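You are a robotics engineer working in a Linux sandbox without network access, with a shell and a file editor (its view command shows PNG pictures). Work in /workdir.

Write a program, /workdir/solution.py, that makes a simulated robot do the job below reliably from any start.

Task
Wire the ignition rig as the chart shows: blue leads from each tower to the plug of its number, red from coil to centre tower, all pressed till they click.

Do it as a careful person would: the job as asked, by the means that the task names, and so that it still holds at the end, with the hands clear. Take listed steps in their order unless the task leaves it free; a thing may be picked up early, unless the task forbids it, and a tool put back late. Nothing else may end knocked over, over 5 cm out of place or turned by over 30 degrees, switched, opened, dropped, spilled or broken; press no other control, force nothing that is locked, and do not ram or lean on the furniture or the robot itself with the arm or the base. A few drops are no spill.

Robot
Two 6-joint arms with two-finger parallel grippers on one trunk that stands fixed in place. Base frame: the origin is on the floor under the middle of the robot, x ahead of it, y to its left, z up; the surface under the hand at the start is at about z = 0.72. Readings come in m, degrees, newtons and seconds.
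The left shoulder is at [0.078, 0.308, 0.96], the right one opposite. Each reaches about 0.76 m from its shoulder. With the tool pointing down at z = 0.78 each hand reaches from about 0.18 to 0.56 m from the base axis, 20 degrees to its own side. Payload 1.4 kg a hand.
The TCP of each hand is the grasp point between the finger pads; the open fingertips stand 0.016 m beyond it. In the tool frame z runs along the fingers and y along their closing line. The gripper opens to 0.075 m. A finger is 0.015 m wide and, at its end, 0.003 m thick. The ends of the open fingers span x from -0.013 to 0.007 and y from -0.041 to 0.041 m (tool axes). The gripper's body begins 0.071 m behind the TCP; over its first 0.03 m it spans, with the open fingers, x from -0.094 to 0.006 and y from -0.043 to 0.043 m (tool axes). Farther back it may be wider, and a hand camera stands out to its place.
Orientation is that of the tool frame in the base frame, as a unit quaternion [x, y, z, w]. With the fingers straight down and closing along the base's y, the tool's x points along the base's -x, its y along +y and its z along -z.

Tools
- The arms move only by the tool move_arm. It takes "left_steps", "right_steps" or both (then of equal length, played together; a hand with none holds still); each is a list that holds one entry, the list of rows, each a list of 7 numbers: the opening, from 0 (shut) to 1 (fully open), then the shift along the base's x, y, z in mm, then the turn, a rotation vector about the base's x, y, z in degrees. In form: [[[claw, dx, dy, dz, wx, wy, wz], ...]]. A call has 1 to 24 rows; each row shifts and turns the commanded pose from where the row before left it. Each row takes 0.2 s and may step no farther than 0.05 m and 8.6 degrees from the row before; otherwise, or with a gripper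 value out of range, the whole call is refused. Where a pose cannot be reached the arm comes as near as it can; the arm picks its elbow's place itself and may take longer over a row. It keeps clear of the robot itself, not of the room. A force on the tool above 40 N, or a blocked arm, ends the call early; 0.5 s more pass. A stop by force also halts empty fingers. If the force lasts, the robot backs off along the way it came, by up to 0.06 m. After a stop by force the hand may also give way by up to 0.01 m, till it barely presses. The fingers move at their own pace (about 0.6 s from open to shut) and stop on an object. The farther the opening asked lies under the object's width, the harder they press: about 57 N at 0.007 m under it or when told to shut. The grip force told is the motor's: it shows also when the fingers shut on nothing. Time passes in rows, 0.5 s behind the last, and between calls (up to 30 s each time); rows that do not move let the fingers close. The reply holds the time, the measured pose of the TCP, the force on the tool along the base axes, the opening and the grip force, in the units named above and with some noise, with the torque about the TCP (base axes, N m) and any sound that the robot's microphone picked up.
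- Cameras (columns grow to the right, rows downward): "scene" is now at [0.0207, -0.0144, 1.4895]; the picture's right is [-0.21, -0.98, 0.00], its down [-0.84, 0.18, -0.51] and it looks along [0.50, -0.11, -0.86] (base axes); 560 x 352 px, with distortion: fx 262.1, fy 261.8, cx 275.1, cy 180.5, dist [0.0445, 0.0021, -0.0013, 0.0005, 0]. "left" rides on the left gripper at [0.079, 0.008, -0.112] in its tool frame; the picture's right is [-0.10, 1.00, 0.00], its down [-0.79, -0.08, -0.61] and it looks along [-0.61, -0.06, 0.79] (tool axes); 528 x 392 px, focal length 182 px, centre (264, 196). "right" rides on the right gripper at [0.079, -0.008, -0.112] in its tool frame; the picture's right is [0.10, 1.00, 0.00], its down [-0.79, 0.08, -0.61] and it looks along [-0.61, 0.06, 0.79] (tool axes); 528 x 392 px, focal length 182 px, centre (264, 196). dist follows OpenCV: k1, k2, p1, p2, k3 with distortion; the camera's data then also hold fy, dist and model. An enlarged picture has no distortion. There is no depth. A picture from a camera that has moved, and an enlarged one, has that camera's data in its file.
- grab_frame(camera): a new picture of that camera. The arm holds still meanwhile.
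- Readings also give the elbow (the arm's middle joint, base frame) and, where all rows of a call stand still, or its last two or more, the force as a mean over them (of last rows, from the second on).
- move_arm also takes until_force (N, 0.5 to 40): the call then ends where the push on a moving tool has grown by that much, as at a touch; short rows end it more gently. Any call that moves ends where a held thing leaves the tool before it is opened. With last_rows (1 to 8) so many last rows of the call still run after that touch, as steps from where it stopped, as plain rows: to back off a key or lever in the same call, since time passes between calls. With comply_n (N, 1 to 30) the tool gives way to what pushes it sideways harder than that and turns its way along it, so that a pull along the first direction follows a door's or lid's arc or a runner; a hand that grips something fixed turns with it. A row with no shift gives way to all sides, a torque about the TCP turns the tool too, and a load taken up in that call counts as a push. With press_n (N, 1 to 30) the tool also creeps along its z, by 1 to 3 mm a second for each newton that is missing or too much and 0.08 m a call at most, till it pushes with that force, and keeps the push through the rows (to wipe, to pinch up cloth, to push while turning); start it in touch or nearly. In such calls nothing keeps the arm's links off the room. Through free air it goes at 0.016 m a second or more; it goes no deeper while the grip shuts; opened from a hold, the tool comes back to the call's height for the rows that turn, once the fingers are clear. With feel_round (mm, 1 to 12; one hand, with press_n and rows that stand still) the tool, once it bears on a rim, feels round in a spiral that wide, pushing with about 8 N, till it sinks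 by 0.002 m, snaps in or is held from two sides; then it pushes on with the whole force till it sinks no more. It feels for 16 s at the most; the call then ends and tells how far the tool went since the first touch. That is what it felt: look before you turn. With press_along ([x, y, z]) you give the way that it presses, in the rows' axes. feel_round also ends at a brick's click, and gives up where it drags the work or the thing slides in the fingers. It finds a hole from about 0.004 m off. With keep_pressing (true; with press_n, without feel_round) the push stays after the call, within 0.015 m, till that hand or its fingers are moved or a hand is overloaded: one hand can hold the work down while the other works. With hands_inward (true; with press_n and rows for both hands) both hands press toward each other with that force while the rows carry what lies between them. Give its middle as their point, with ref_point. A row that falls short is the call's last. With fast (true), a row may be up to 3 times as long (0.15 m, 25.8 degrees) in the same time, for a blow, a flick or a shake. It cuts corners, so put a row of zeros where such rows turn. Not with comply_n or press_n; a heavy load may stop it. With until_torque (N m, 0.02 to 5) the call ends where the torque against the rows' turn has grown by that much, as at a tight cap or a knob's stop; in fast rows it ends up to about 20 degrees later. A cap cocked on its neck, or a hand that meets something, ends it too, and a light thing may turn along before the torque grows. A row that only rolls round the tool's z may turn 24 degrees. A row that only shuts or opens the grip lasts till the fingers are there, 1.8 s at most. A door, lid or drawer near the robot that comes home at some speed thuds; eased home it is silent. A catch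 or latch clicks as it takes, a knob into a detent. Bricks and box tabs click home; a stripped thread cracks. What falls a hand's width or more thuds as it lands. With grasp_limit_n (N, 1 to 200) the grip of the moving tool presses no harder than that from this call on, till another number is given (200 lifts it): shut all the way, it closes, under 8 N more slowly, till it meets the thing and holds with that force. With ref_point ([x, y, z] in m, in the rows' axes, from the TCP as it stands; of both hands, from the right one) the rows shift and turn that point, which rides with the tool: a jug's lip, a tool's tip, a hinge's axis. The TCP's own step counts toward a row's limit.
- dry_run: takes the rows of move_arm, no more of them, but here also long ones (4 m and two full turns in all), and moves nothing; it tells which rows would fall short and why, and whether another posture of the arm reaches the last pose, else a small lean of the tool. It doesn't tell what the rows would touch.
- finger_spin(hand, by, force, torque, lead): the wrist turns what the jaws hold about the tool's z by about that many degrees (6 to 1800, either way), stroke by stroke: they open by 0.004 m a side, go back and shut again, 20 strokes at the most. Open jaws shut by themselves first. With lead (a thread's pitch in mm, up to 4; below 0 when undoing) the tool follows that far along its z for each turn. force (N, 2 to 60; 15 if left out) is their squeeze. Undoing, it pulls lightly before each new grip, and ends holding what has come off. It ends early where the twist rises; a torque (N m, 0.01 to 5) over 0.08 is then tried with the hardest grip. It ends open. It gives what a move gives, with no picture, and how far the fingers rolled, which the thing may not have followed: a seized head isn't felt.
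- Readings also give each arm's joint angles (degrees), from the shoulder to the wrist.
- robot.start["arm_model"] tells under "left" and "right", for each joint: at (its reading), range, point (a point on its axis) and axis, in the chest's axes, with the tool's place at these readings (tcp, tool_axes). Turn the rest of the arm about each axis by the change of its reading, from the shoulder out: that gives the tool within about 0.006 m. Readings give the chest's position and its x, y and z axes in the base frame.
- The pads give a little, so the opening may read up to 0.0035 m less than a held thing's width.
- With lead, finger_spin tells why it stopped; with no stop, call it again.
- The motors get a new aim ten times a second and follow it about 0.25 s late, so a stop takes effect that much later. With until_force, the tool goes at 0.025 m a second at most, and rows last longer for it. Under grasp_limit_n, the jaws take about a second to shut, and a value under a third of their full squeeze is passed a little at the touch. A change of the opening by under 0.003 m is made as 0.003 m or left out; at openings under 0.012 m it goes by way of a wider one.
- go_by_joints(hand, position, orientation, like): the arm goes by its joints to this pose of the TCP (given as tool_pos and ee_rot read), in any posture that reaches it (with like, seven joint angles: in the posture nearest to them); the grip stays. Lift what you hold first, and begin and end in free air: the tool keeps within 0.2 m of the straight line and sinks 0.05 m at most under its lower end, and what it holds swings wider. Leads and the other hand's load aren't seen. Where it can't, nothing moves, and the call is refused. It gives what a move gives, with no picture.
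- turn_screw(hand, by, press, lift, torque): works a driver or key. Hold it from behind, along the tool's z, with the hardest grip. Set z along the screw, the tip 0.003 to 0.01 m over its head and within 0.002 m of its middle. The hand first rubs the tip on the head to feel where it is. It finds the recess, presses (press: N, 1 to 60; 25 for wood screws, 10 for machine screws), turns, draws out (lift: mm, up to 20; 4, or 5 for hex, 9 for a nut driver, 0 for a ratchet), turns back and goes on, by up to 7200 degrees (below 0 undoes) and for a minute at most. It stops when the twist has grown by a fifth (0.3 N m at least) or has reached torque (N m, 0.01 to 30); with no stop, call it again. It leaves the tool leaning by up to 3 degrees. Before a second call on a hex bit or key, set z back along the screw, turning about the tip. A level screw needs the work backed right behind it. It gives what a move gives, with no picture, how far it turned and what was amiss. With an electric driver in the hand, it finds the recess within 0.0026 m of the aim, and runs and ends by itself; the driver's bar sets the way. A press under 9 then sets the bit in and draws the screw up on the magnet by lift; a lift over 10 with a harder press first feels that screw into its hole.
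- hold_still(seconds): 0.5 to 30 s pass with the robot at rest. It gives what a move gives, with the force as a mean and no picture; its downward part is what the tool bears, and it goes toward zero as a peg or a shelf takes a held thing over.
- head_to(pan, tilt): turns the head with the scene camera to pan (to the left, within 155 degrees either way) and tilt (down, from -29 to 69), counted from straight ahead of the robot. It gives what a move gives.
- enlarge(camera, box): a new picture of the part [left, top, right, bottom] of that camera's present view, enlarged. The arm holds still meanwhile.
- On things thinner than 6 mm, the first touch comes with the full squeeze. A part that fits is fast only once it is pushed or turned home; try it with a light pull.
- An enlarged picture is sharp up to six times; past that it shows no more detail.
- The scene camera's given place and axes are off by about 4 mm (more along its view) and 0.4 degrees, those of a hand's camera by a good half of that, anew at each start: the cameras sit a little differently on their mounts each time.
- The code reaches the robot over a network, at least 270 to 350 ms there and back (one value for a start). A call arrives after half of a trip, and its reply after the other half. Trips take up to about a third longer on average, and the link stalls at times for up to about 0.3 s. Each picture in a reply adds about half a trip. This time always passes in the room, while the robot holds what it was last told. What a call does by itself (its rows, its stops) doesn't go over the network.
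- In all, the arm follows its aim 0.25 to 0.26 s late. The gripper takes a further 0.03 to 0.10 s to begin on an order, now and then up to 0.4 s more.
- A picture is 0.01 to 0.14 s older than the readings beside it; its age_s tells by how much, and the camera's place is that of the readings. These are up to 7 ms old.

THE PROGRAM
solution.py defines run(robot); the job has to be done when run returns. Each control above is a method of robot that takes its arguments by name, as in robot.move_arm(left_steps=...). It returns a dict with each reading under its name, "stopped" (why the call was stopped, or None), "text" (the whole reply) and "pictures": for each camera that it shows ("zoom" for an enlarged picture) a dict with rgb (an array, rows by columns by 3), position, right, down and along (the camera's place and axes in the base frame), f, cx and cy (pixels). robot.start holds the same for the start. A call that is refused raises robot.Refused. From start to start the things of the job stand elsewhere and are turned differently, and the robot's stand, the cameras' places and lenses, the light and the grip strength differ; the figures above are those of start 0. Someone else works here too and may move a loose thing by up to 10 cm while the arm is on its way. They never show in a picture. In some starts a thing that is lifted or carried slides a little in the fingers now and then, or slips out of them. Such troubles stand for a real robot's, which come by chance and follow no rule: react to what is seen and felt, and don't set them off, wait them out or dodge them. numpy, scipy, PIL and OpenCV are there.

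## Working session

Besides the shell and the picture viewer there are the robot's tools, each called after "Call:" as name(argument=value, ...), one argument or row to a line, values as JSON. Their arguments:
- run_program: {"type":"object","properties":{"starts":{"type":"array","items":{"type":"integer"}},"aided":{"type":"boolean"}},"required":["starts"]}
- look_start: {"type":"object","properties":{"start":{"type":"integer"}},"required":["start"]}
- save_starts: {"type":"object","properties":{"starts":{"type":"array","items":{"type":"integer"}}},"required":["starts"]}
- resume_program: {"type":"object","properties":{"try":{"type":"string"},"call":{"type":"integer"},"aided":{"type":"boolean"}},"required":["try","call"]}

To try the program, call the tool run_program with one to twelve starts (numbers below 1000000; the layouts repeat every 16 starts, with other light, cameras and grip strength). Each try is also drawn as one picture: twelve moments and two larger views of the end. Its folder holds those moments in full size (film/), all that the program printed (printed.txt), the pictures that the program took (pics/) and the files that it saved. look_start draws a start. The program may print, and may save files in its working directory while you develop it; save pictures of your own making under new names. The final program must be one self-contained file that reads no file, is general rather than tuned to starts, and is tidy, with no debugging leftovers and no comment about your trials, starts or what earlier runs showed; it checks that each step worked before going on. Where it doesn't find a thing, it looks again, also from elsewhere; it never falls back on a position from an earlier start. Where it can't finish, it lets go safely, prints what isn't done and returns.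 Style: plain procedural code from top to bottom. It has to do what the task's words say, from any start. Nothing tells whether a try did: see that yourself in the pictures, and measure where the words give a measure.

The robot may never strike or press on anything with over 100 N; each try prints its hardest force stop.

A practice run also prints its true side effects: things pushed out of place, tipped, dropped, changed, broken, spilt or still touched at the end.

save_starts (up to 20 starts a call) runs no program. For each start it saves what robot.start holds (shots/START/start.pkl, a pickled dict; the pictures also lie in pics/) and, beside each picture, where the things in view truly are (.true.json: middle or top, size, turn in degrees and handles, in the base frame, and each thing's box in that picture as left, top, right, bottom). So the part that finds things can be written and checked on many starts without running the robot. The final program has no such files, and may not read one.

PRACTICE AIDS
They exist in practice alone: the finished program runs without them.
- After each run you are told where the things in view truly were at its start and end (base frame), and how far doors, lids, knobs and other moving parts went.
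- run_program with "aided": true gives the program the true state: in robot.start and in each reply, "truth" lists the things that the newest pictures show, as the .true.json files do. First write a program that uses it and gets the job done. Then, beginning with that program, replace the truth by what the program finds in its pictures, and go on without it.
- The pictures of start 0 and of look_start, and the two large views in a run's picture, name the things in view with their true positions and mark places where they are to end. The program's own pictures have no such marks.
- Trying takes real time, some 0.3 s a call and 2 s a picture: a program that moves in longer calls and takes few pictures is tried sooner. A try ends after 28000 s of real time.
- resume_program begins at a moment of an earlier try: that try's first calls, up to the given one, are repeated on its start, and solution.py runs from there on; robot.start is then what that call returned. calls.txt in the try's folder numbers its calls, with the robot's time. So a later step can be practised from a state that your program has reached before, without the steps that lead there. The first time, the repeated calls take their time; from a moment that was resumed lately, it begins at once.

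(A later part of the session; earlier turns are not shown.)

```bash
cd /workdir && cat src/p9_seat.py
```

```text
# ---------------------------------------------------------------- pressing the boots in

PIN_LENGTH = PIN_TIP[2] - BARREL_BASE
HOVER = 0.022


def slack(A, B):
    """How much farther apart two boots of a lead could be."""
    beyond = TAIL_END - [0.03, 0, 0]
    return CABLE_LENGTH - 0.1 - norm(carry(A, beyond) - carry(B, beyond))


def winding(T, toward):
    """By what angle a cable from the fingers toward a point misses the hand's body and the boot that they hold."""
    way = unit(((toward - T[..., :3, 3])[..., None, :] @ T[..., :3, :3])[..., 0, :])
    angles = np.radians(np.arange(50, 226, 12))
    return np.arccos((way[..., :1] * np.sin(angles) + way[..., 2:] * np.cos(angles)).max(-1).clip(-1, 1))


def carrying(plan):
    """The gaps that the held boots and their cable need on a way."""
    def gaps(q):
        tools = [forward(hand, q[hand]) for hand in S.held]
        boots = [T @ held for T, held in zip(tools, S.held.values())]
        both = boots + [S.plugged[name] for name in plan.names if name in S.plugged]
        return ([bench_distance(carry(B, PIN_TIP)) - 0.025 for B in boots] + [slack(*both)]
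                + [0.02 * (winding(T, carry(B, TAIL_END - [0.03, 0, 0])) - 0.7) for T, B in zip(tools, both[::-1])])
    return gaps


def over_socket(hand, name, angle, height):
    """The tool's pose that has the pin's tip at a height over a socket."""
    return shifted(seated(name, angle), (PIN_LENGTH + height) * UP) @ inverse(S.held[hand])


def waiting_posture(hand, own, busy):
    """Where a hand can wait with its boot while the other works at the pose busy: cost and joint angles."""
    other, count = OTHER[hand], 4000
    shifts = S.random.normal(size=(count, 3)) * [0.07, 0.07, 0.04] + [0, 0.05 * SIDE[hand], 0.07]
    turns = S.random.normal(0, 0.3, (count, 3))
    T = pose(rotation(turns) @ own[:3, :3], own[:3, 3] + shifts)
    q = joints_for(hand, T)
    seated_boot = shifted(busy @ S.held[other], -(HOVER + PIN_LENGTH) * UP)
    cost = (3 * norm(shifts) + 0.5 * norm(turns) + 60 * np.maximum(0.015 - slack(T @ S.held[hand], seated_boot), 0)
            + 20 * np.maximum(0.12 - np.minimum(joint_room(hand, q), np.nan_to_num(q[:, 2]) - 0.35), 0)
            + 60 * np.maximum(0.05 - bench_distance(carry(T @ S.held[hand], PIN_TIP)), 0))
    index = np.argsort(cost)[:900]
    index = index[cost[index] < 20]
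    if not len(index):
        return np.inf, np.full(6, np.nan)
    q, cost = q[index], cost[index]
    gaps = [room_gaps(hand, q, 0.01).min(1), strand_gap(hand, q, 0.01) + 0.015]
    for way in (busy, shifted(busy, -(HOVER + PIN_LENGTH) * UP), backed(shifted(busy, -HOVER * UP), 0.04)):
        posture = joints_for(other, way)
        if not np.isnan(posture).any():
            gaps.append(arms_gap(hand, q, 0.01, posture, RELEASE_OPENING))
    gap = np.min(gaps, 0)
    cost = cost + 80 * np.maximum(0.04 - gap, 0) + 99 * (gap < 0.01)
    return cost.min(), q[cost.argmin()]


def bear(hand, point, aim, upright, forces):
    """Aim the soft joints so that a point of the tool exerts the forces, one to a row. Gives the new aim."""
    q = joints_for(hand, pose(upright, carry(read_pose(hand), point) - upright @ point))
    goals = forward(hand, q + np.asarray(forces) @ yielding(hand, q, point).T)
    if np.isnan(goals).any():
        return aim
    rows = 1 + int(norm(rotvec(goals[0, :3, :3] @ aim[:3, :3].T)) / 0.05)
    stopped = play({hand: list(between(aim, goals[0], np.arange(1, rows + 1) / rows)) + list(goals[1:])}, aim)
    return read_pose(hand) if stopped else goals[-1]


def pushing(force, rocking=0.0):
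    """The forces of a push straight down; a sideways force that goes round once frees a pin that sticks."""
    return np.vstack([np.zeros(3), rocking * heading(np.linspace(0, 2 * np.pi, 7 if rocking else 0)), np.zeros((2, 3))]) - force * UP


def push_to_click(hand, point, aim, forces):
    """Push harder step by step, and ease off at the click. Gives whether it came."""
    clicks, start, upright = S.clicks, carry(read_pose(hand), point), read_pose(hand)[:3, :3]
    for force in forces:
        aim = bear(hand, point, aim, upright, pushing(force, 2.0 * (force > 12)))
        gone = carry(read_pose(hand), point) - start
        say('   push', force, (gone * 1000).round(1), F(hand).round())
        if S.clicks > clicks or S.last["stopped"] or norm(gone[:2]) > 0.006 + 0.0004 * force:
            break
    bear(hand, point, aim, upright, pushing(0))
    return S.clicks > clicks


def pull_out(hand):
    """Draw the held boot straight out of its socket. Gives whether it came."""
    aim, tip, force = read_pose(hand), carry(S.held[hand], PIN_TIP), 4
    upright, heights = aim[:3, :3], [carry(aim, tip)[2]]
    while len(heights) < 17 and heights[-1] < heights[0] + PIN_LENGTH + 0.004 and holds_boot(hand):
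        aim = bear(hand, tip, aim, upright, pushing(-force))
        heights.append(carry(read_pose(hand), tip)[2])
        say('   pull', force, round(1000 * (heights[-1] - heights[0]), 1), F(hand).round(), opening(hand))
        force = min(force + 4, 36) if heights[-1] < heights[-2] + 0.003 else max(force - 4, 6)
    bear(hand, tip, aim, upright, pushing(0))
    return holds_boot(hand) and heights[-1] > heights[0] + PIN_LENGTH


def inched(hand, point, shifts):
    """Poses (as read) that shift a point of the tool by shoulder and elbow alone, as the soft wrist sticks in small moves."""
    now = read_pose(hand)
    q = np.tile(np.nan_to_num(joints_for(hand, now)), (len(shifts), 1))
    return forward(hand, reach_for(hand, q, carry(now, point) + shifts, point))


def inch(hand, point, shift):
    return play({hand: inched(hand, point, np.outer(eased(1 + int(norm(shift) / 0.005)), shift))})


def sight_pin(hand, colour, hole, reach, lowered=False):
    """Find the held pin's tip and a socket's hole in one picture of the hand's camera. Gives the hole or None."""
    view = look(hand, np.vstack([hole, carry(tool(hand) @ S.held[hand], np.array([PIN_TIP, TAIL_END, BOOT_TOP]))]), 0.017)
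    B = tool(hand) @ S.held[hand]
    shift, share = centre_pin(view, colour, B)
    if share > 0.6 and not lowered:
        B = shifted(B, shift)
        S.held[hand] = inverse(tool(hand)) @ B
    hole, score = find_hole(view, hole, reach, [B])
    keep('pin', view, B, hole)
    say('   pin', ((carry(B, PIN_TIP) - hole) * 1000).round(1), round(score, 2), round(share, 2), (shift * 1000).round(1))
    return hole if score > 0.28 else None


def lower_pin(hand, colour, hole):
    """Let the pin down for as long as the pictures show it sinking. Gives the arm's aim once it is in the hole.

    Where it lands on the rim instead, that tells its true range from the camera, and it is lifted again.
    """
    point, aim, sunk = carry(S.held[hand], PIN_TIP), read_pose(hand), 0.0
    start = carry(tool(hand), point) - hole
    drops = np.r_[eased(4) * (start[2] + 0.006), start[2] + 0.008 + 0.002 * np.arange(4)]
    path = inched(hand, point, -np.outer(drops, UP) - start * [0.7, 0.7, 0])
    for first, last in ((0, 4), (4, 6), (6, 8)):
        if play({hand: path[first:last]}, aim):
            return None
        aim, found = path[last - 1], sight_pin(hand, colour, hole, 0.005, lowered=True)
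        tip = carry(tool(hand), point)
        way = camera_now(hand)[:3, 3] - tip
        way, offset = way / way[2], tip - (hole if found is None else found)
        before, sunk = sunk, -offset[2] - (0.002 if found is None else -dot(offset[:2], way[:2]) / dot(way[:2], way[:2]))
        say('   sunk', round(sunk * 1000, 1), ((tip - hole) * 1000).round(1), F(hand).round())
        if sunk < before + 0.001:
            break
        if sunk > 0.0045:
            return aim
    if found is not None:
        S.held[hand] = inverse(tool(hand)) @ shifted(tool(hand) @ S.held[hand], -0.8 * np.clip(offset[2] + 0.0007, -0.003, 0.003) * way)
    play({hand: path[[1, 0]]}, aim)
    inch(hand, point, 0.004 * UP)
    return None


def steer_in(hand, name, colour):
    """Bring the pin close over a socket and let it down, again and again till it is in the hole.

    Gives the aim that the arm is left with, or None.
    """
    hole, unseen = socket_place(name), 0
    for step in range(24):
        found = sight_pin(hand, colour, hole, 0.012 if step == unseen else 0.006)
        hole, unseen = (hole, unseen + 1) if found is None else (found, unseen)
        if unseen > 3 or not holds_boot(hand):
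            return None
        point = carry(S.held[hand], PIN_TIP)
        offset = carry(tool(hand), point) - hole
        miss = norm(offset[:2])
        if found is None or offset[2] > 0.005 or miss > 0.0008 + 0.00002 * step:
            if inch(hand, point, max(offset[2] - 0.009, 0.003 if miss < 0.004 else 0.006) * UP - offset):
                return None
            continue
        aim = lower_pin(hand, colour, hole)
        if aim is not None:
            return aim
    return None


def press_home(hand, name, colour, B):
    """Press a boot that stands in its socket home with the shut fingertips. Gives whether it clicked."""
    leans, tilts = (a.ravel() for a in np.meshgrid(np.radians([-30, -15, 0, 15, 30]), np.radians([12, 20, 30])))
    R = seated(name, HEADINGS)[:, None, :3, :3] @ turn(0, leans) @ turn(1, -tilts)
    corners = np.broadcast_to(np.c_[0 * leans + 0.004, 0.0025 * np.sign(leans), 0 * leans + 0.016], R.shape[:-1])
    T = pose(R, carry(B, BOOT_TOP) - dot(R, corners[..., None, :]))
    q = np.nan_to_num(joints_for(hand, T))
    gap = arms_gap(hand, q, 0.0, joints(OTHER[hand]), opening(OTHER[hand]))
    cost = pressing_costs(hand, T, corners, 0.0) + 5 * leans ** 2 + 0.5 * norm(q - joints(hand)) + 80 * np.maximum(0.035 - gap, 0)
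    T, corner = T.reshape(-1, 4, 4)[cost.argmin()], corners.reshape(-1, 3)[cost.argmin()]
    S.claw[hand] = 0.0
    say('press', name, round(cost.min(), 1))
    if cost.min() > 50 or not travel({hand: joints_for(hand, shifted(T, 0.035 * UP))}, 0.1):
        return False
    glide({hand: shifted(T, 0.015 * UP)}, 0.05)
    for step in range(8):
        views = boot_views(hand, B, 0.016)
        spread = np.array([0.002 if step else 0.004] * 2 + [0.002, 0.06, 0.06, 0.15])
        found, shares, _ = fit_boot(views, colour, B, spread, spread)
        way = found[:3, 3] - views[0].T[:3, 3]
        B = shifted(found, way * (B[2, 3] - found[2, 3]) / way[2])
        offset = carry(tool(hand), corner) - carry(B, BOOT_TOP)
        keep('hand', views, B); say('   top', shares.round(2), (offset * 1000).round(1))
        if offset[2] < 0.0075 and norm(offset[:2]) < 0.002:
            break
        inch(hand, corner, max(offset[2] - 0.008, 0.005) * UP - offset)
    path, clicked = inched(hand, corner, np.outer(eased(4), -offset - 0.004 * UP)), False
    if shares.max() > 0.25 and not play({hand: path}):
        clicked = push_to_click(hand, corner, path[-1], (6, 11, 16, 20, 24, 28, 32, 35))
    glide({hand: shifted(T, 0.035 * UP)}, 0.06)
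    return clicked


def insert(hand, name, angle, colour):
    """Put the held boot's pin into a socket and press till it clicks. Gives whether it did."""
    for _ in range(2):
        T = over_socket(hand, name, angle, HOVER)
        if glide({hand: T}, 0.05) or not holds_boot(hand):
            return False
        settle(hand, T, carry(S.held[hand], PIN_TIP), 0.005, 2)
        say('   hover', np.degrees(rotvec(tool(hand)[:3, :3] @ T[:3, :3].T)).round(1), F(hand).round())
        aim, tip = steer_in(hand, name, colour), carry(S.held[hand], PIN_TIP)
        if aim is not None:
            clicked = push_to_click(hand, tip, aim, (6, 11, 15, 19, 22))
            proud = PIN_LENGTH + (carry(tool(hand), tip) - socket_place(name))[2]
            say('   eased', clicked, ((carry(tool(hand), tip) - socket_place(name)) * 1000).round(1), F(hand).round())
            if clicked or proud < 0.01:
                let_go(hand, RELEASE_OPENING, 0.04)
                B = shifted(seated(name, angle), max(proud, 0.003) * UP)
                return clicked or any(press_home(hand, name, colour, B) for _ in range(3))
        glide({hand: shifted(tool(hand), 0.025 * UP)}, 0.05)
        measure_grip(hand, colour, 0.0012)
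    return False


def seat_boot(plan):
    """Press in one of the held boots; the other hand, if it holds one too, waits nearby."""
    best = best_seating(plan)
    share, angles = best.sockets, best.angles
    if best.anew:
        say('regrip', best.anew)
        plan.failed[share[best.anew[0]]] *= 0.5
        let_go(best.anew[0], TAKE_OPENING, STAND_OFF)
        return
    hover = {hand: over_socket(hand, share[hand], angles[hand], HOVER) for hand in S.held}
    hand, goals = next(iter(S.held)), {}
    if len(S.held) == 2:
        waits = {hand: waiting_posture(hand, hover[hand], hover[OTHER[hand]]) for hand in SIDE}
        hand = max(SIDE, key=lambda hand: waits[hand][0])
        goals[OTHER[hand]] = waits[OTHER[hand]][1]
        say('waits', {h: round(w[0], 1) for h, w in waits.items()})
    name = share[hand]
    goals[hand] = joints_for(hand, shifted(hover[hand], 0.015 * UP))
    say('seat', hand, name, {h: np.degrees(t).round() for h, t in angles.items()}, 'cost %.1f' % best.cost, np.degrees(rotvec(S.held[hand][:3, :3].T)).round())
    if travel(goals, 0.12, carrying(plan)) and holds_boot(hand) and measure_grip(hand, plan.colour, 0.0012):
        cost = heading_costs(plan)
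        if cost[best.index] > cost.min() + 2 or hand in best_seating(plan).anew:
            return
        if insert(hand, name, angles[hand], plan.colour):
            S.plugged[name] = seated(name, angles[hand])
            rest(hand)
            return
    say('seat failed')
    plan.failed[name] += 3 + 5 * (off_heading(angles[hand]) < 0.4)
    if hand not in S.held:
        rest(hand)


def unplug(name, colour):
    """Take a seated boot by its tail and draw it out again."""
    B = S.plugged.pop(name)
    k = off_heading(tail_heading(B)).argmin()
    costs = {hand: seating_costs(hand, name, GRIPS)[:, k] + S.random.uniform(0, 0.7, len(GRIPS)) for hand in SIDE}
    hand = min(SIDE, key=lambda hand: costs[hand].min())
    grip = GRIPS[costs[hand].argmin()]
    rest(OTHER[hand])
    S.claw[hand] = RELEASE_OPENING
    if travel({hand: joints_for(hand, backed(B @ grip, 0.04))}):
        for distance in (0.025, 0.012, 0.0):
            spread = np.array([0.003, 0.003, 0.002, 0.02, 0.02, 0.15])
            B, shares, _ = fit_boot(boot_views(hand, B, 0.018), colour, B, spread, spread)
            say('   seated', shares.round(2))
            glide({hand: backed(B @ grip, distance)}, 0.04)
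            settle(hand, backed(B @ grip, distance), tolerance=0.0015)
        set_grip(hand, 0.0)
        S.held[hand] = inverse(tool(hand)) @ B
        if holds_boot(hand) and pull_out(hand):
            measure_grip(hand, colour, 0.002)
            return
        let_go(hand, RELEASE_OPENING)
    S.plugged[name] = seated(name, tail_heading(B))
```

```bash
cd /workdir && cat src/e17.py; cat src/p9_wire.py; cat src/dev_tail.py src/e14.py
```

```text
def sight(hand, colour, hole, reach):
    B = tool(hand) @ S.held[hand]
    view = look(hand, np.vstack([hole, carry(B, np.array([PIN_TIP, TAIL_END, BOOT_TOP]))]), 0.017)
    B = tool(hand) @ S.held[hand]
    shift, share = centre_pin(view, colour, B)
    if share > 0.55: B = shifted(B, shift)
    found, score = find_hole(view, hole, reach, [B])
    keep('pin', view, B, found)
    return B, found, share, score

def land(hand, name, colour):
    hole = socket_place(name)
    for step in range(6):
        B, found, share, score = sight(hand, colour, hole, 0.012 if step == 0 else 0.006)
        if share > 0.6: S.held[hand] = inverse(tool(hand)) @ B
        if score > 0.28: hole = found
        point = carry(S.held[hand], PIN_TIP); offset = carry(tool(hand), point) - hole
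        say('   pin', (offset * 1000).round(1), round(score, 2), round(share, 2))
        if offset[2] < 0.012 and norm(offset[:2]) < 0.004: break
        inch(hand, point, 0.007 * UP - offset)
    upright = read_pose(hand)[:3, :3]
    path = inched(hand, point, np.vstack([-offset * [1, 1, 0.3], -offset * [1, 1, 0.7], -offset, -offset - 0.003 * UP]))
    play({hand: path})
    return hole, point, path[-1], upright

def state(hand, colour, hole, point, tag):
    B, found, share, score = sight(hand, colour, hole, 0.007)
    tip = carry(B, PIN_TIP); way = camera_now(hand)[:3, 3] - tip; off = tip - found
    flat = off - way * off[2] / way[2]; read = carry(tool(hand), point) - hole
    say('   ' + tag, 'flat', (flat[:2] * 1000).round(1), 'z %.1f' % (off[2] * 1000), 'read', (read * 1000).round(1), round(score, 2), round(share, 2), F(hand).round())
    return flat, off, read

def method_drag(hand, colour, hole, point, aim, upright):
    aim = bear(hand, point, aim, upright, np.vstack([[[0, 0, -2], [0, 0, -4]], pushing(6, 1.5)]))
    f, before = 2.5, None
    for stroke in range(10):
        flat, off, read = state(hand, colour, hole, point, 'f%.1f' % f)
        if read[2] < -0.009: return aim, norm(read[:2]) < 0.008
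        if norm(flat) > 0.008: return aim, False
        if before is not None and norm(flat - before) < 0.0006: f += 0.8
        before = flat
        ramp = np.outer([0.4 * f, f - 1.2, f - 0.8, f - 0.4, f, f, 0.4 * f], unit(-flat)) - 4 * UP
        aim = bear(hand, point, aim, upright, np.vstack([ramp, pushing(7, 1.5)[:-1]]))
    return aim, False

def method_feel(hand, colour, hole, point, aim, upright, preload):
    if preload: aim = bear(hand, point, aim, upright, np.vstack([[[0, 0, -2], [0, 0, -4]], pushing(7)]))
    flat, off, read = state(hand, colour, hole, point, 'landed')
    if read[2] > -0.009:
        stay(hand, 12, press_along=[0, 0, -1], press_n=8, feel_round=4)
        say('   ', S.last['stopped'], S.last['text'].split('\n')[-1][:150])
        aim = read_pose(hand)
        state(hand, colour, hole, point, 'felt')
        for _ in range(2):
            aim = bear(hand, point, aim, upright, pushing(7, 1.5))
            flat, off, read = state(hand, colour, hole, point, 'pushed')
    return aim, read[2] < -0.009 and norm(read[:2]) < 0.008

def lift_out(hand, hole, point, aim, upright):
    aim = bear(hand, point, aim, upright, pushing(0))
    for k in range(6):
        z = (carry(tool(hand), point) - hole)[2]
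        if z > 0.003: break
        inch(hand, point, (0.008 - z) * UP)

METHODS = 'DDDDFFLL'
def insert(hand, name, angle, colour):
    for method in METHODS:
        T = over_socket(hand, name, angle, HOVER)
        if glide({hand: T}, 0.05) or not holds_boot(hand): return False
        settle(hand, T, carry(S.held[hand], PIN_TIP), 0.005, 2)
        t0 = S.last['time_s']
        hole, point, aim, upright = land(hand, name, colour)
        if method == 'D': aim, ok = method_drag(hand, colour, hole, point, aim, upright)
        else: aim, ok = method_feel(hand, colour, hole, point, aim, upright, method == 'L')
        say('RESULT', hand, method, ok, '%.0f' % (S.last['time_s'] - t0), 'q3 %.0f' % np.degrees(joints(hand)[2]))
        lift_out(hand, hole, point, aim, upright)
        glide({hand: shifted(tool(hand), 0.015 * UP)}, 0.05)
        measure_grip(hand, colour, 0.0012)
    raise Enough()
ONE = True


# ---------------------------------------------------------------- the job

JOBS = [(("tower %d" % n, "plug %d" % n), "blue") for n in (1, 2, 5, 6, 3, 4)] + [(("coil", "centre tower"), "red")]
TRIES = 30
PATCH = np.array([0.2, 0.15])


def colour_at(name):
    return "red" if name in ("coil", "centre tower") else "blue"


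def patch_to_search(colour, searched):
    """The middle of the patch where the scene camera sees the most loose cable and the least has been searched."""
    rest(*SIDE)
    view = look("scene", carry(rig_pose(), [[x, y, TABLE_Z] for x in (-0.2, 0.35) for y in (-0.4, 0.45)]), 0.0)
    image = ridge(view, colour)
    for line in S.plugged_lines:
        explain([view], [image], line, 0.008)
    seen = at_height(view, crest_pixels(image, 2000), TABLE_Z + 0.01)
    seen = seen[bench_distance(seen) > -0.04]
    weight, seen = 1 + 3 * on_rig(seen) * (len(S.plugged) < 6), to_rig(seen)[:, :2]
    centres = np.array([(x, y) for x in np.arange(-0.04, 0.2, 0.03) for y in np.arange(-0.26, 0.29, 0.03)])
    amount = np.exp(-(((seen - centres[:, None]) / (0.8 * PATCH)) ** 4).sum(-1)) @ weight + 30 * np.abs(centres[:, 1])
    for place in searched:
        amount = amount * (1 - 0.5 * np.exp(-(norm(centres - to_rig(place)[:2]) / 0.15) ** 2))
    return carry(rig_pose(), np.r_[centres[amount.argmax()], TABLE_Z + 0.005])


def fetch(colour):
    """Pick a loose lead up by its cable. Gives the hand that holds it, or None."""
    searched = []
    for _ in range(8):
        searched.append(patch_to_search(colour, searched))
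        hand = pick_from(searched[-1], PATCH, colour)
        say('pick', to_rig(searched[-1]), hand)
        if hand:
            return hand
    return None


def inspect():
    """Look the rig over: strike off the sockets that are seen to be empty, and trace the plugged cables."""
    hand = max(SIDE, key=lambda hand: SIDE[hand] * rig_pose()[1, 3])
    rest(OTHER[hand])
    views = survey(hand, carry(rig_pose(), [0.02, 0.0, 0.79]), [0.2, 0.2])
    ridges = {colour: [ridge(view, colour) for view in views] for colour in ("blue", "red")}
    S.plugged_lines = []
    for name, B in list(S.plugged.items()):
        if max(find_hole(view, socket_place(name), 0.004)[1] for view in views) > 0.38:
            say('EMPTY', name)
            del S.plugged[name]
            continue
        options = seated(name, tail_heading(B) + np.radians(np.arange(-45, 46, 5)))
        stubs = carry(options, TAIL_END - np.outer([0.002, 0.005, 0.008], [1, 0, 0]))
        B = S.plugged[name] = options[cable_score(views, ridges[colour_at(name)], stubs).mean(1).argmax()]
        S.plugged_lines.append(trace_from_boot(views, ridges[colour_at(name)], B))
    S.strands = np.vstack([np.zeros((0, 3))] + S.plugged_lines)
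    keep('rig', views)
    say('inspect', [6 * len(l) - 6 for l in S.plugged_lines])


def wire(names, colour):
    """Put in one lead, starting afresh from whatever state a mishap leaves. Gives whether it is in."""
    plan = make_plan(names, colour)
    for _ in range(TRIES):
        for hand in [hand for hand in S.held if not holds_boot(hand)]:
            say('lost', hand, opening(hand))
            let_go(hand, TAKE_OPENING)
        home = [name for name in names if name in S.plugged]
        checkpoint(names=names)
        if len(home) == 2:
            return True
        if len(home) + len(S.held) == 2:
            seat_boot(plan)
        elif home:
            unplug(home[0], colour)
        else:
            holder = next(iter(S.held), None) or fetch(colour)
            if holder is None:
                break
            if tool(holder)[2, 3] < 1.15:
                rest(OTHER[holder])
                hoist(holder)
                present(holder, -S.held[holder][:3, 0] if holder in S.held else np.zeros(3))
            trouble = take_boot(holder, plan)
            say('take', trouble)
            if trouble == "lost":
                let_go(holder, TAKE_OPENING)
            elif trouble:
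                lay_down(holder)
    return False


def set_up(robot):
    begin(robot)
    rest(*SIDE)
    if not find_rig():
        return False
    find_chart()
    choose_rests()
    calibrated = []
    for hand in SIDE:
        calibrated.append(calibrate_arm(hand) or calibrate_arm(hand))
        rest(hand)
    say('set up', calibrated, S.calibration[:4], np.round(S.chart, 3))
    return all(calibrated)


def open_jobs():
    return [(names, colour) for names, colour in JOBS if not all(name in S.plugged for name in names)]


def free_hands():
    """Put down whatever the hands hold."""
    holders = list(S.held) or [hand for hand in SIDE if holds_cable(hand)]
    for hand in holders[1:]:
        let_go(hand, TAKE_OPENING)
    for hand in holders[:1]:
        if len(S.plugged) % 2:
            let_go(hand, TAKE_OPENING)
        else:
            lay_down(hand)


def wire_all():
    for _ in range(3):
        for names, colour in open_jobs():
            say('JOB', names)
            if not wire(names, colour):
                say('JOB FAILED')
                free_hands()
            inspect()


def run(robot):
    try:
        if set_up(robot):
            wire_all()
        else:
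            print("The rig could not be found and measured.")
    except robot.Refused as refusal:
        print("The robot refused a call:", refusal)
        free_hands()
    rest(*SIDE)
    for names, colour in open_jobs():
        print("Not done: the %s lead from %s to %s." % (colour, *names))

# ================= development only
import pickle, os, time, sys, glob
np.set_printoptions(precision=4, suppress=True, linewidth=200)
_call = call
LIMIT = 1e9
class Enough(Exception): pass
DEV = SimpleNamespace(n=0, log=[], t0=time.process_time())
def call(name, **arguments):
    if S.last['time_s'] > LIMIT: say('TIME'); raise Enough()
    r = _call(name, **arguments); DEV.n += 1
    if r.get('stopped'): say('STOP', r['stopped'].split('hand)')[-1][:70])
    known = ('left', 'right', 'time_s', 'chest', 'head', 'stopped', 'text', 'pictures', 'truth')
    extra = {a: b for a, b in r.items() if not a.startswith(known + ('stops so',)) and 'times' not in a and a != 'taken'}
    if extra: say(str(extra)[:200])
    if r.get('stopped') and 'blocked' in r['stopped']: keep('blocked')
    return r
def say(*a):
    import re
    t = re.sub(r'np\.\w+\(([^)]*)\)', r'\1', ' '.join(str(x) for x in a)).replace("'", '')
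    print('[%d %.0fs cpu%.0f]' % (DEV.n, S.last['time_s'], time.process_time() - DEV.t0), t, flush=True, file=open('log.txt', 'a'))
def checkpoint(tag='', **more):
    d = {k: v for k, v in vars(S).items() if k != 'robot'}; d['last'] = {a: b for a, b in S.last.items() if a != 'pictures'}
    pickle.dump((d, more), open('ck_%04d%s.pkl' % (DEV.n, tag), 'wb')); say('checkpoint', tag)
def restore(robot, path):
    d, more = pickle.load(open(glob.glob('/workdir/runs/' + path + '*.pkl')[0], 'rb')); vars(S).update(d); S.robot = robot
    DEV.n = int(path.split('ck_')[1][:4])
    return more
def savelog(): pickle.dump(DEV.log, open('log.pkl', 'wb'))
def auto(robot):
    for f in sorted(glob.glob('/workdir/runs/*/ck_*.pkl'), reverse=True):
        d, more = pickle.load(open(f, 'rb'))
        if abs(d['last']['time_s'] - robot.start['time_s']) < 3 and all(np.allclose(d['last'][h + '_tool_pos'], robot.start[h + '_tool_pos'], atol=6e-4) for h in SIDE):
            S.pops = 0; vars(S).update(d); S.robot = robot; take_readings(robot.start); DEV.n = int(f.split('ck_')[1][:4]); print('restored', f)
            return more
    raise RuntimeError('no checkpoint')
def keep(tag, *things):
    def strip(x):
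        if isinstance(x, (list, tuple)): return type(x)(strip(y) for y in x)
        if isinstance(x, SimpleNamespace): return SimpleNamespace(**{k: v for k, v in vars(x).items() if k != 'colours'})
        return x
    st = {k: v for k, v in vars(S).items() if k not in ('robot', 'scene', 'hand_view')}; st['last'] = {a: b for a, b in S.last.items() if a != 'pictures'}
    pickle.dump((strip(things), st), open('keep_%04d_%s.pkl' % (DEV.n, tag), 'wb'))
def F(h): return np.array(S.last.get(h + '_mean force', S.last[h + '_force']))
_run = run
def run(robot):
    try:
        if robot.start['time_s'] > 1:
            more = auto(robot)
            if ONE: wire(more['names'], colour_at(more['names'][0]))
            else: wire_all()
            rest(*SIDE)
        else: _run(robot)
    except Enough: pass
    print('plugged', len(S.plugged), 'time', int(S.last['time_s']), 'calls', DEV.n)
ONE = False
LIMIT = 1400
```

```bash
cd /workdir && cat src/p1_head.py src/p3_move.py
```

```text
"""Wire the ignition rig: six blue leads from tower to plug, the red one from coil to centre tower.

For each lead one hand lifts it off the bench by its cable. The other hand takes a dangling boot
along its pin, the first hand then takes the second boot likewise, and each hand presses its boot
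into its socket. Lengths are in metres and angles in radians unless said otherwise.
"""
from itertools import combinations, permutations
from types import SimpleNamespace

import cv2
import numpy as np
from scipy import ndimage
from scipy.optimize import least_squares
from scipy.spatial import cKDTree
from scipy.spatial.transform import Rotation

cv2.setNumThreads(1)

# ---------------------------------------------------------------- the robot

SIDE = {"left": 1.0, "right": -1.0}
OTHER = {"left": "right", "right": "left"}
JOINT_LOW = np.radians([-100, -88, 22, -88, 2, -118])
JOINT_HIGH = np.radians([100, 118, 170, 88, 178, 118])
TCP_FROM_WRIST = np.array([0.044, 0.0, 0.1663])
FULL_OPENING = 0.075
UP = np.array([0.0, 0.0, 1.0])
# Balls that wrap a finger: x, y (outward from its pad), z, radius.
FINGER_BALLS = np.array([
    [0.001, 0.0015, 0.0125, 0.0037], [-0.004, 0.0015, 0.0125, 0.0037],
    [0.001, 0.003, 0.004, 0.005], [-0.008, 0.003, 0.004, 0.005],
    [0.000, 0.004, -0.007, 0.007], [-0.013, 0.004, -0.007, 0.007],
    [-0.002, 0.006, -0.021, 0.009], [-0.020, 0.006, -0.021, 0.009],
    [-0.005, 0.009, -0.038, 0.012], [-0.033, 0.009, -0.038, 0.012],
    [-0.008, 0.012, -0.058, 0.015], [-0.041, 0.012, -0.058, 0.015], [-0.074, 0.012, -0.062, 0.015]])
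# Balls that wrap the gripper's body, its motors, the camera and its bracket (tool frame).
HAND_BALLS = np.array(
    [[x, y, -0.085, 0.018] for x in (-0.009, -0.044, -0.079) for y in (-0.028, 0.0, 0.028)]
    + [[-0.044, 0.0, z, 0.034] for z in (-0.115, -0.145, -0.175)]
    + [[0.088, 0.0, -0.123, 0.021], [0.052, 0.0, -0.126, 0.013], [0.018, 0.0, -0.126, 0.013]])

# ---------------------------------------------------------------- the bench, in the rig's frame
# The origin is on the floor under the cap's middle and x points at the coil.

TABLE_Z = 0.72
SOCKETS = {"centre tower": (0.0, 0.0, 0.845), "coil": (0.118, 0.0, 0.833)}
for _place, _number in enumerate((1, 4, 2, 5, 3, 6)):  # the firing order, clockwise
    _angle = np.radians(-30 - 60 * _place)
    SOCKETS["tower %d" % _number] = (0.042 * np.cos(_angle), 0.042 * np.sin(_angle), 0.825)
    SOCKETS["plug %d" % _number] = (0.075 - 0.075 * ((_number - 1) % 3), -0.12 if _number < 4 else 0.12, 0.789)
SOCKETS = {name: np.array(place) for name, place in SOCKETS.items()}
RACK_HOLES = np.array([[x, y, 0.742] for x in (-0.109, 0.211)
                       for y in (0.301, 0.263, 0.225, 0.187, -0.187, -0.225, -0.263)])
LANDMARKS = np.vstack([list(SOCKETS.values()), RACK_HOLES])
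TABLE = (-0.167, 0.55, -0.335, 1.3)
# Boxes (x from, x to, y from, y to, top) and upright cylinders (x, y, radius, top).
BOXES = np.array([
    TABLE + (TABLE_Z,), (-0.12, 0.152, -0.15, 0.15, 0.728),
    (-0.112, 0.098, 0.098, 0.142, 0.762), (-0.112, 0.098, -0.142, -0.098, 0.762),
    (-0.122, -0.096, 0.171, 0.317, 0.742), (0.198, 0.224, 0.171, 0.317, 0.742),
    (-0.122, -0.096, -0.279, -0.171, 0.742), (0.198, 0.224, -0.279, -0.171, 0.742),
    (-0.092, -0.05, -0.02, 0.02, 0.765),
    (-0.12, 0.18, 0.355, 0.48, 0.725), (-0.11, 0.17, 0.37, 0.47, 0.76),
    (-0.14, 0.18, 0.5, 1.3, 0.85), (0.19, 0.55, 0.45, 1.3, 0.93), (0.27, 0.55, 0.47, 1.3, 1.1)])
CYLINDERS = np.array([(0.0, 0.0, 0.06, 0.798), (0.0, 0.0, 0.045, 0.806), (0.118, 0.0, 0.027, 0.812)]
                     + [(x, y, 0.0095, z) for x, y, z in SOCKETS.values()])
CHART_LEAN = 0.22
CHART_HEIGHT = 0.34

S = SimpleNamespace()  # all that the program knows about the present run


# ---------------------------------------------------------------- geometry

def unit(v):
    v = np.asarray(v, float)
    return v / np.maximum(np.linalg.norm(v, axis=-1, keepdims=True), 1e-12)


def norm(v):
    return np.linalg.norm(v, axis=-1)


def dot(a, b):
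    return (np.asarray(a) * b).sum(-1)


def turn(axis, angle):
    """Rotation matrices about the coordinate axis 0, 1 or 2."""
    angle = np.asarray(angle, float)
    i, j = (axis + 1) % 3, (axis + 2) % 3
    R = np.zeros(angle.shape + (3, 3))
    R[..., axis, axis] = 1
    R[..., i, i] = R[..., j, j] = np.cos(angle)
    R[..., j, i] = np.sin(angle)
    R[..., i, j] = -R[..., j, i]
    return R


def rotation(vector):
    return Rotation.from_rotvec(vector).as_matrix()


def rotvec(R):
    return Rotation.from_matrix(R).as_rotvec()


def pose(R, p):
    R, p = np.asarray(R, float), np.asarray(p, float)
    T = np.zeros(np.broadcast_shapes(R.shape[:-2], p.shape[:-1]) + (4, 4))
    T[..., :3, :3], T[..., :3, 3], T[..., 3, 3] = R, p, 1
    return T


def frame(z, x, p):
    """Pose at p with the given z axis and with its x axis as near to x as can be."""
    z = unit(z)
    x = unit(x - dot(x, z)[..., None] * z)
    x, z = np.broadcast_arrays(x, z)
    return pose(np.stack([x, np.cross(z, x), z], -1), p)


def inverse(T):
    R = np.swapaxes(T[..., :3, :3], -1, -2)
    return pose(R, -(R @ T[..., :3, 3:])[..., 0])


def carry(T, points):
    """Points given in the frame T, expressed in the frame that T is given in."""
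    points = np.asarray(points, float)
    if points.ndim == 1:
        return T[..., :3, :3] @ points + T[..., :3, 3]
    return points @ np.swapaxes(T[..., :3, :3], -1, -2) + T[..., None, :3, 3]


def shifted(T, shift):
    return pose(T[..., :3, :3], T[..., :3, 3] + shift)


def nudge(six):
    return pose(rotation(six[3:]), six[:3])


def heading(angle):
    return np.stack([np.cos(angle), np.sin(angle), np.zeros_like(angle)], -1)


def arm_chain(hand, q):
    """Tool pose, and the places of shoulder, elbow, wrist and wrist motor, for joint angles q."""
    s = SIDE[hand]
    R = turn(2, -s * q[..., 0])
    shoulder = np.array([0.06, 0.3 * s, 0.96]) + R @ [0.02, 0, 0]
    R = R @ turn(1, q[..., 1])
    elbow = shoulder + R @ [0, 0, 0.264]
    R = R @ turn(1, q[..., 2] - np.pi / 2)
    wrist = elbow + R @ [0.245, 0, 0.06]
    R = R @ turn(1, q[..., 3])
    centre = wrist + R @ [0.074, 0, 0]
    motor = centre + R @ [0, 0, 0.05]
    R = R @ turn(2, s * (q[..., 4] - np.pi / 2)) @ turn(0, -s * q[..., 5]) @ turn(1, np.pi / 2)
    return pose(R, centre + R @ TCP_FROM_WRIST), shoulder, elbow, wrist, motor


def forward(hand, q):
    return arm_chain(hand, q)[0]


def gravity_load(hand, q):
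    """Rough torques (N m) that the arm's own weight puts on its joints."""
    T, _, elbow, wrist, motor = arm_chain(hand, q[..., None, :] + 1e-4 * np.eye(7, 6))
    energy = 9.8 * (1.25 * elbow + 0.7 * wrist + 0.35 * motor + carry(T, [-0.024, 0, -0.12]))[..., 2]
    return (energy[..., 6:] - energy[..., :6]) / 1e-4


def joints_for(hand, T):
    """Joint angles that put the tool at T; NaN where it is out of reach."""
    s = SIDE[hand]
    R = T[..., :3, :3]
    w = T[..., :3, 3] - R @ TCP_FROM_WRIST - [0.06, 0.3 * s, 0.96]
    bearing = np.arctan2(w[..., 1], w[..., 0])
    M = turn(2, -bearing) @ R @ turn(1, -np.pi / 2)
    yaw = np.arcsin(np.clip(M[..., 1, 0], -1, 1))
    pitch = np.arctan2(-M[..., 2, 0], M[..., 0, 0])
    roll = np.arctan2(-M[..., 1, 2], M[..., 1, 1])
    out = np.hypot(w[..., 0], w[..., 1]) - 0.02 - 0.074 * np.cos(pitch)
    up = w[..., 2] + 0.074 * np.sin(pitch)
    upper, fore = 0.264, np.hypot(0.245, 0.06)
    c = (out ** 2 + up ** 2 - upper ** 2 - fore ** 2) / (2 * upper * fore)
    bend = np.arccos(np.where(np.abs(c) <= 1, c, np.nan))
    q2 = np.arctan2(out, up) - np.arctan2(fore * np.sin(bend), upper + fore * np.cos(bend))
    q3 = bend + np.arctan2(0.06, 0.245)
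    return np.stack([-s * bearing, q2, q3, pitch - q2 - q3 + np.pi / 2, np.pi / 2 + s * yaw, -s * roll], -1)


def joint_room(hand, q):
    """How far the true joint angles q are from the nearest end stop; negative where out of reach."""
    read = q - S.calibration[OFFSETS[hand]]
    return np.nan_to_num(np.minimum(read - JOINT_LOW, JOINT_HIGH - read).min(-1), nan=-9.0)


# ---------------------------------------------------------------- clearances

def hand_balls(opening):
    finger = FINGER_BALLS + [0, opening / 2, 0, 0]
    return np.vstack([finger, finger * [1, -1, 1, 1], HAND_BALLS])


def arm_balls(hand, q, opening):
    """Centres and radii of balls that wrap hand and arm; the fingers come first."""
    T, shoulder, elbow, wrist, motor = arm_chain(hand, q)
    balls = hand_balls(opening)
    links = [motor, wrist] + [elbow + t * (wrist - elbow) for t in (0.75, 0.5, 0.25, 0.0)]
    links += [shoulder + t * (elbow - shoulder) for t in (0.7, 0.4)]
    centres = np.concatenate([carry(T, balls[:, :3]), np.stack(links, -2)], -2)
    return centres, np.r_[balls[:, 3], 0.042, 0.048, 0.045, 0.045, 0.05, 0.06, 0.05, 0.05]


def box_distance(dx, dy, dz):
    outside = np.sqrt(np.maximum(dx, 0) ** 2 + np.maximum(dy, 0) ** 2 + np.maximum(dz, 0) ** 2)
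    return outside + np.minimum(np.maximum(np.maximum(dx, dy), dz), 0)


def bench_distance(points):
    """Signed distance from base-frame points to the bench and all that stands on it."""
    x, y, z = np.moveaxis(to_rig(points).astype(np.float32), -1, 0)
    d = np.full(x.shape, 1.0, np.float32)
    for x0, x1, y0, y1, top in BOXES.astype(np.float32):
        d = np.minimum(d, box_distance(np.maximum(x0 - x, x - x1), np.maximum(y0 - y, y - y1), z - top))
    near = (np.abs(x - 0.02) < 0.22) & (np.abs(y) < 0.22) & (z < 0.96)
    xn, yn, zn = x[near][:, None], y[near][:, None], z[near][:, None]
    posts = np.vstack([CYLINDERS] + [np.r_[SOCKETS[name][:2], 0.009, SOCKETS[name][2] + 0.025] for name in S.plugged])
    radial = np.hypot(xn - posts[:, 0], yn - posts[:, 1]) - posts[:, 2]
    d[near] = np.minimum(d[near], box_distance(radial, -1.0, zn - posts[:, 3]).min(-1))
    cx, cy, yaw, half = S.chart
    ahead = (x - cx) * np.cos(yaw) + (y - cy) * np.sin(yaw)
    aside = (y - cy) * np.cos(yaw) - (x - cx) * np.sin(yaw)
    front = (z - TABLE_Z) * np.sin(CHART_LEAN) - ahead * np.cos(CHART_LEAN)
    return np.minimum(d, box_distance(front, np.abs(aside) - half, z - TABLE_Z - CHART_HEIGHT))


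def trunk_distance(points):
    """Signed distance to the plate that carries the arms and to the camera's mast."""
    x, y, z = np.moveaxis(points, -1, 0)
    plate = box_distance(np.abs(x - 0.035) - 0.12, np.abs(y) - 0.41, np.abs(z - 0.86) - 0.04)
    return np.minimum(plate, np.hypot(x + 0.03, y) - 0.08)


def room_gaps(hand, q, opening):
    """Gap between each ball of the arm and the fixed things."""
    centres, radii = arm_balls(hand, q, opening)
    d = np.minimum(bench_distance(centres), trunk_distance(centres)) - radii
    d[..., -2:] = np.maximum(d[..., -2:], 0.05)
    own = norm(centres[..., :-8, None, :] - centres[..., None, -2:, :]).min(-1) - radii[:-8] - 0.045
    d[..., :-8] = np.minimum(d[..., :-8], own)
    return d


def arms_gap(hand, q, opening, other_q, other_opening):
    """Smallest gap between the two arms, both where they are and where the robot reads them to be."""
    gaps = []
    for part in (0, 1):
        a, ra = arm_balls(hand, q - part * S.calibration[OFFSETS[hand]], opening)
        b, rb = arm_balls(OTHER[hand], other_q - part * S.calibration[OFFSETS[OTHER[hand]]], other_opening)
        square = dot(a, a)[..., :, None] + dot(b, b)[..., None, :] - 2 * a @ np.swapaxes(b, -1, -2)
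        gaps.append((np.sqrt(np.maximum(square, 0)) - ra[:, None] - rb).min((-1, -2)))
    return np.minimum(*gaps)


def sight_gap(eye, target, centres, radii):
    """By how much the balls miss the line of sight from eye to target."""
    eye, span = np.asarray(eye)[..., None, :], (np.asarray(target) - eye)[..., None, :]
    t = np.clip(dot(centres - eye, span) / dot(span, span), 0, 1)
    return (norm(centres - eye - t[..., None] * span) - radii).min(-1)


# ---------------------------------------------------------------- moving

USUAL_REST = np.radians([-40.0, -20.0, 100.0, 60.0, 90.0, 0.0])


def take_readings(reply):
    S.last = reply
    S.read = {hand: pose(Rotation.from_quat(reply[hand + "_ee_rot"]).as_matrix(), reply[hand + "_tool_pos"]) for hand in SIDE}


def call(name, **arguments):
    reply = getattr(S.robot, name)(**arguments)
    if "time_s" in reply:
        take_readings(reply)
    S.clicks += "snap" in str(reply.get("heard"))
    S.pops += "pop" in str(reply.get("heard"))
    return reply


def read_pose(hand):
    return S.read[hand]


def joints(hand):
    """The true joint angles of an arm."""
    q = joints_for(hand, read_pose(hand))
    if np.isnan(q).any():
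        q = np.radians(S.last[hand + "_joint angles"])[[0, 1, 3, 4, 5, 6]]
    return q + joint_error(hand, gravity_load(hand, q), S.calibration)


def tool(hand):
    """The true pose of a hand's tool."""
    return forward(hand, joints(hand))


def opening(hand):
    return S.last[hand + "_opening"]


def as_read(hand, q):
    """The tool's pose as the robot reads it at the true joint angles q."""
    return forward(hand, q - joint_error(hand, gravity_load(hand, q - S.calibration[OFFSETS[hand]]), S.calibration))


def play(paths, origin=None, **options):
    """Send each hand through its list of poses (as read), one to a row. Gives the reason for a stop, or None.

    The rows start from the measured pose, or from origin where the robot is known to aim elsewhere.
    """
    length = max(len(path) for path in paths.values())
    steps = {}
    for hand, path in paths.items():
        poses = np.array([read_pose(hand) if origin is None else origin] + list(path) + [path[-1]] * (length - len(path)))
        shifts = np.diff(poses[:, :3, 3], axis=0) * 1000
        turns = np.degrees(rotvec(poses[1:, :3, :3] @ np.swapaxes(poses[:-1, :3, :3], -1, -2)))
        claw = np.full((length, 1), np.clip(S.claw[hand] / FULL_OPENING, 0, 1))
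        steps[hand + "_steps"] = np.hstack([claw, shifts, turns])
    parts = 1 + np.max([np.maximum(norm(rows[:, 1:4]) / 45, norm(rows[:, 4:]) / 8) for rows in steps.values()], 0).astype(int)
    for key, rows in steps.items():
        steps[key] = np.repeat(np.c_[rows[:, 0], rows[:, 1:] / parts[:, None]], parts, 0).round(4).tolist()
    for first in range(0, parts.sum(), 24):
        reply = call("move_arm", **{key: [rows[first:first + 24]] for key, rows in steps.items()}, **options)
        if reply["stopped"]:
            return reply["stopped"]
    return None


def stay(hand, rows=1, **options):
    return play({hand: [read_pose(hand)] * rows}, **options)


def wait(seconds):
    call("hold_still", seconds=max(0.5, seconds))


def set_grip(hand, width, **options):
    S.claw[hand] = width
    stay(hand, **options)


def eased(count):
    """Fractions of a way for so many rows, slow at both ends."""
    t = np.arange(1, count + 1) / count
    return 0.4 * t + 0.6 * t * t * (3 - 2 * t)


def between(A, B, fractions):
    """Poses on the straight way from A to B."""
    t = np.asarray(fractions)[:, None]
    return pose(rotation(t * rotvec(B[:3, :3] @ A[:3, :3].T)) @ A[:3, :3], A[:3, 3] + t * (B[:3, 3] - A[:3, 3]))


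def glide(goals, speed=0.1, **options):
    """Move the tools in straight lines to true poses."""
    ways = {hand: (read_pose(hand), as_read(hand, joints_for(hand, T))) for hand, T in goals.items()}
    if any(np.isnan(B).any() for _, B in ways.values()):
        return "out of reach"
    count = max(max(norm(B[:3, 3] - A[:3, 3]) / (0.2 * speed), norm(rotvec(B[:3, :3] @ A[:3, :3].T)) / min(0.1, 1.2 * speed))
                for A, B in ways.values())
    return play({hand: between(A, B, eased(int(count) + 1)) for hand, (A, B) in ways.items()}, **options)


def settle(hand, T, point=np.zeros(3), tolerance=0.001, tries=4):
    """Correct the aim until a point of the tool has come to rest where the true pose T has it."""
    goal = as_read(hand, joints_for(hand, T))
    if np.isnan(goal).any():
        return False
    for attempt in range(tries + 1):
        now = read_pose(hand)
        shift, twist = carry(goal, point) - carry(now, point), rotvec(goal[:3, :3] @ now[:3, :3].T)
        if norm(shift) < tolerance and norm(twist) < 0.035:
            return True
        if attempt == tries or norm(shift) > 0.03 or norm(twist) > 0.25:
            return False
        R = rotation(0.5 * twist) @ now[:3, :3]
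        if play({hand: [pose(R, carry(now, point) + 0.7 * shift - R @ point)]}):
            return False


def reach_for(hand, q, places, point=np.zeros(3)):
    """The joint angles q with shoulder and elbow changed so that a point of the tool comes to the places."""
    q = q.copy()
    for _ in range(4):
        p = carry(forward(hand, q[:, None] + 1e-4 * np.eye(4, 6) * [1, 1, 1, 0, 0, 0]), point)
        J = (p[:, :3] - p[:, 3:]) / 1e-4
        q[:, :3] += np.linalg.solve(J @ np.swapaxes(J, 1, 2) + 1e-4 * np.eye(3), J @ (places - p[:, 3])[..., None])[..., 0]
    return q


def way_points(way, step, straight):
    """Configurations of both arms (rows of 2 x 6 angles) on a way through the given ones."""
    pieces = [np.linspace(a, b, int(np.abs(b - a).max() / step) + 2) for a, b in zip(way, way[1:])]
    for piece in pieces if straight else []:
        for k, hand in enumerate(SIDE):
            piece[:, k] = reach_for(hand, piece[:, k], np.linspace(*forward(hand, piece[[0, -1], k])[:, :3, 3], len(piece)))
    return np.concatenate([pieces[0][:1]] + [piece[1:] for piece in pieces])


def strand_gap(hand, q, width):
    """Gap between an arm and the cables that are already plugged."""
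    if not len(S.strands):
        return np.ones(q.shape[:-1])
    centres, radii = arm_balls(hand, q, width)
    return (cKDTree(S.strands).query(centres, distance_upper_bound=0.12)[0].clip(max=1) - radii).min(-1)


def way_lack(way, moving, extra):
    """How much room a way of both arms lacks, beyond what its two ends lack."""
    q = way_points(way, 0.07, extra is not None)
    width = {hand: max(opening(hand), S.claw[hand]) for hand in SIDE}
    gaps = [1.5 * (arms_gap("left", q[:, 0], width["left"], q[:, 1], width["right"]) - 0.03)]
    for k, hand in enumerate(SIDE):
        if hand in moving:
            gaps.append(room_gaps(hand, q[:, k], width[hand]).min(-1) - 0.035)
            gaps.append(strand_gap(hand, q[:, k], width[hand]) - 0.02)
            gaps.append(0.2 * np.minimum(joint_room(hand, q[:, k]), q[:, k, 2] - 0.3) - 0.005)
    if extra:
        gaps += list(extra(dict(zip(SIDE, (q[:, 0], q[:, 1])))))
    gaps, gone = np.array(gaps), np.r_[0, np.cumsum(np.abs(np.diff(q, axis=0)).max((1, 2)))]
    allowed = np.minimum(0, np.minimum(gaps[:, :1] + 0.05 * gone, gaps[:, -1:] + 0.05 * (gone[-1] - gone)))
    lack = np.maximum(allowed - gaps - 0.004, 0)
    return lack.max() + lack.sum(0).mean()


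def find_way(start, end, moving, extra):
    """Configurations of both arms that lead from start to end with the least lack of room; None if that is too much."""
    free = np.array([[hand in moving] for hand in SIDE])
    best = trial = (way_lack([start, end], moving, extra), [start, end])
    for attempt in range(600):
        if best[0] <= 0.00002 * max(attempt - 50, 0):
            break
        phase = attempt % 150
        if phase < 35 or len(trial[1]) == 2:
            spread = 0.1 + 0.014 * min(phase, 35)
            vias = [start + (t + S.random.normal(0, spread / 3, (2, 1))) * (end - start) - [0, spread, spread / 2, 0, 0, 0]
                    + S.random.normal(0, spread, (2, 6)) for t in ((0.5,) if attempt < 14 else (0.25, 0.75))]
        else:
            vias = [q + S.random.normal(0, S.random.uniform(0.05, 0.35), (2, 6)) * (S.random.random((2, 6)) < 0.4) for q in trial[1][1:-1]]
        way = [start] + [np.where(free, np.clip(q, JOINT_LOW + 0.1, JOINT_HIGH - 0.1), start) for q in vias] + [end]
        lack = way_lack(way, moving, extra)
        if lack < trial[0] or phase == 0:
            trial = (lack, way)
        best = min(best, trial, key=lambda found: found[0])
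    say('   way', attempt, round(best[0], 3)) if attempt > 60 else 0
    return best[1] if best[0] < 0.02 else None


def travel(goals, speed=0.2, extra=None, **options):
    """Move to true joint angles on a way that keeps clear of things.

    With a load, extra(q) gives its gaps, and the TCPs go in straight pieces.
    """
    start = np.array([joints(hand) for hand in SIDE])
    end = np.array([goals.get(hand, start[k]) for k, hand in enumerate(SIDE)])
    way = None if np.isnan(end).any() else find_way(start, end, goals, extra)
    if way is None:
        return False
    q = way_points(way, 0.005, extra is not None)
    poses = {hand: as_read(hand, q[:, k]) for k, hand in enumerate(SIDE) if hand in goals}
    cost = np.max([np.maximum(norm(np.diff(T[:, :3, 3], axis=0)) / (0.2 * min(speed, 0.17)),
                              norm(rotvec(T[1:, :3, :3] @ np.swapaxes(T[:-1, :3, :3], -1, -2))) / min(0.1, 0.8 * speed))
                   for T in poses.values()], 0)
    cost = np.r_[0, np.cumsum(cost)]
    rows = np.minimum(np.searchsorted(cost, eased(int(cost[-1]) + 2) * cost[-1] - 1e-9), len(q) - 1)
    return not play({hand: T[rows] for hand, T in poses.items()}, **options)


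def choose_rests():
    """For each arm a high posture that leaves the scene camera a free view of the bench."""
    bench = carry(rig_pose(), [[x, y, 0.73] for x in (-0.14, 0.05, 0.3) for y in np.arange(-0.33, 0.4, 0.06)])
    for hand in SIDE:
        q = np.clip(USUAL_REST + S.random.normal(0, 0.3, (400, 6)) * [1.3, 0.6, 1, 1, 0.5, 0], JOINT_LOW + 0.15, JOINT_HIGH - 0.15)
        q = q[(room_gaps(hand, q, FULL_OPENING).min(-1) > 0.045) & (q[:, 1] > -0.65)]
        centres, radii = arm_balls(hand, q, FULL_OPENING)
        gap = sight_gap(camera_now("scene")[:3, 3], bench, centres[:, None], radii).min(-1)
        S.rest[hand] = q[(np.minimum(gap, 0.02) - 0.02 * norm(q - USUAL_REST)).argmax()]


def rest(*hands):
    return all([travel({hand: S.rest[hand]}) for hand in hands if norm(joints(hand) - S.rest[hand]) > 0.1])


def begin(robot):
    S.robot = robot
    take_readings(robot.start)
    S.random = np.random.default_rng(0)
    S.calibration = np.zeros(len(CALIBRATION_SPREAD))
    S.calibration[0] = 0.5
    S.covariance = np.diag(CALIBRATION_SPREAD ** 2)
    S.claw = {hand: FULL_OPENING for hand in SIDE}
    S.rest = {hand: USUAL_REST for hand in SIDE}
    S.hand_view = make_view("left", robot.start["pictures"]["left"])
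    S.chart = (0.23, 0.0, 0.0, 0.3)
    S.plugged = {}
    S.held = {}
    S.clicks = S.pops = 0
    S.missed = []
    S.plugged_lines = []
    S.strands = np.zeros((0, 3))
```

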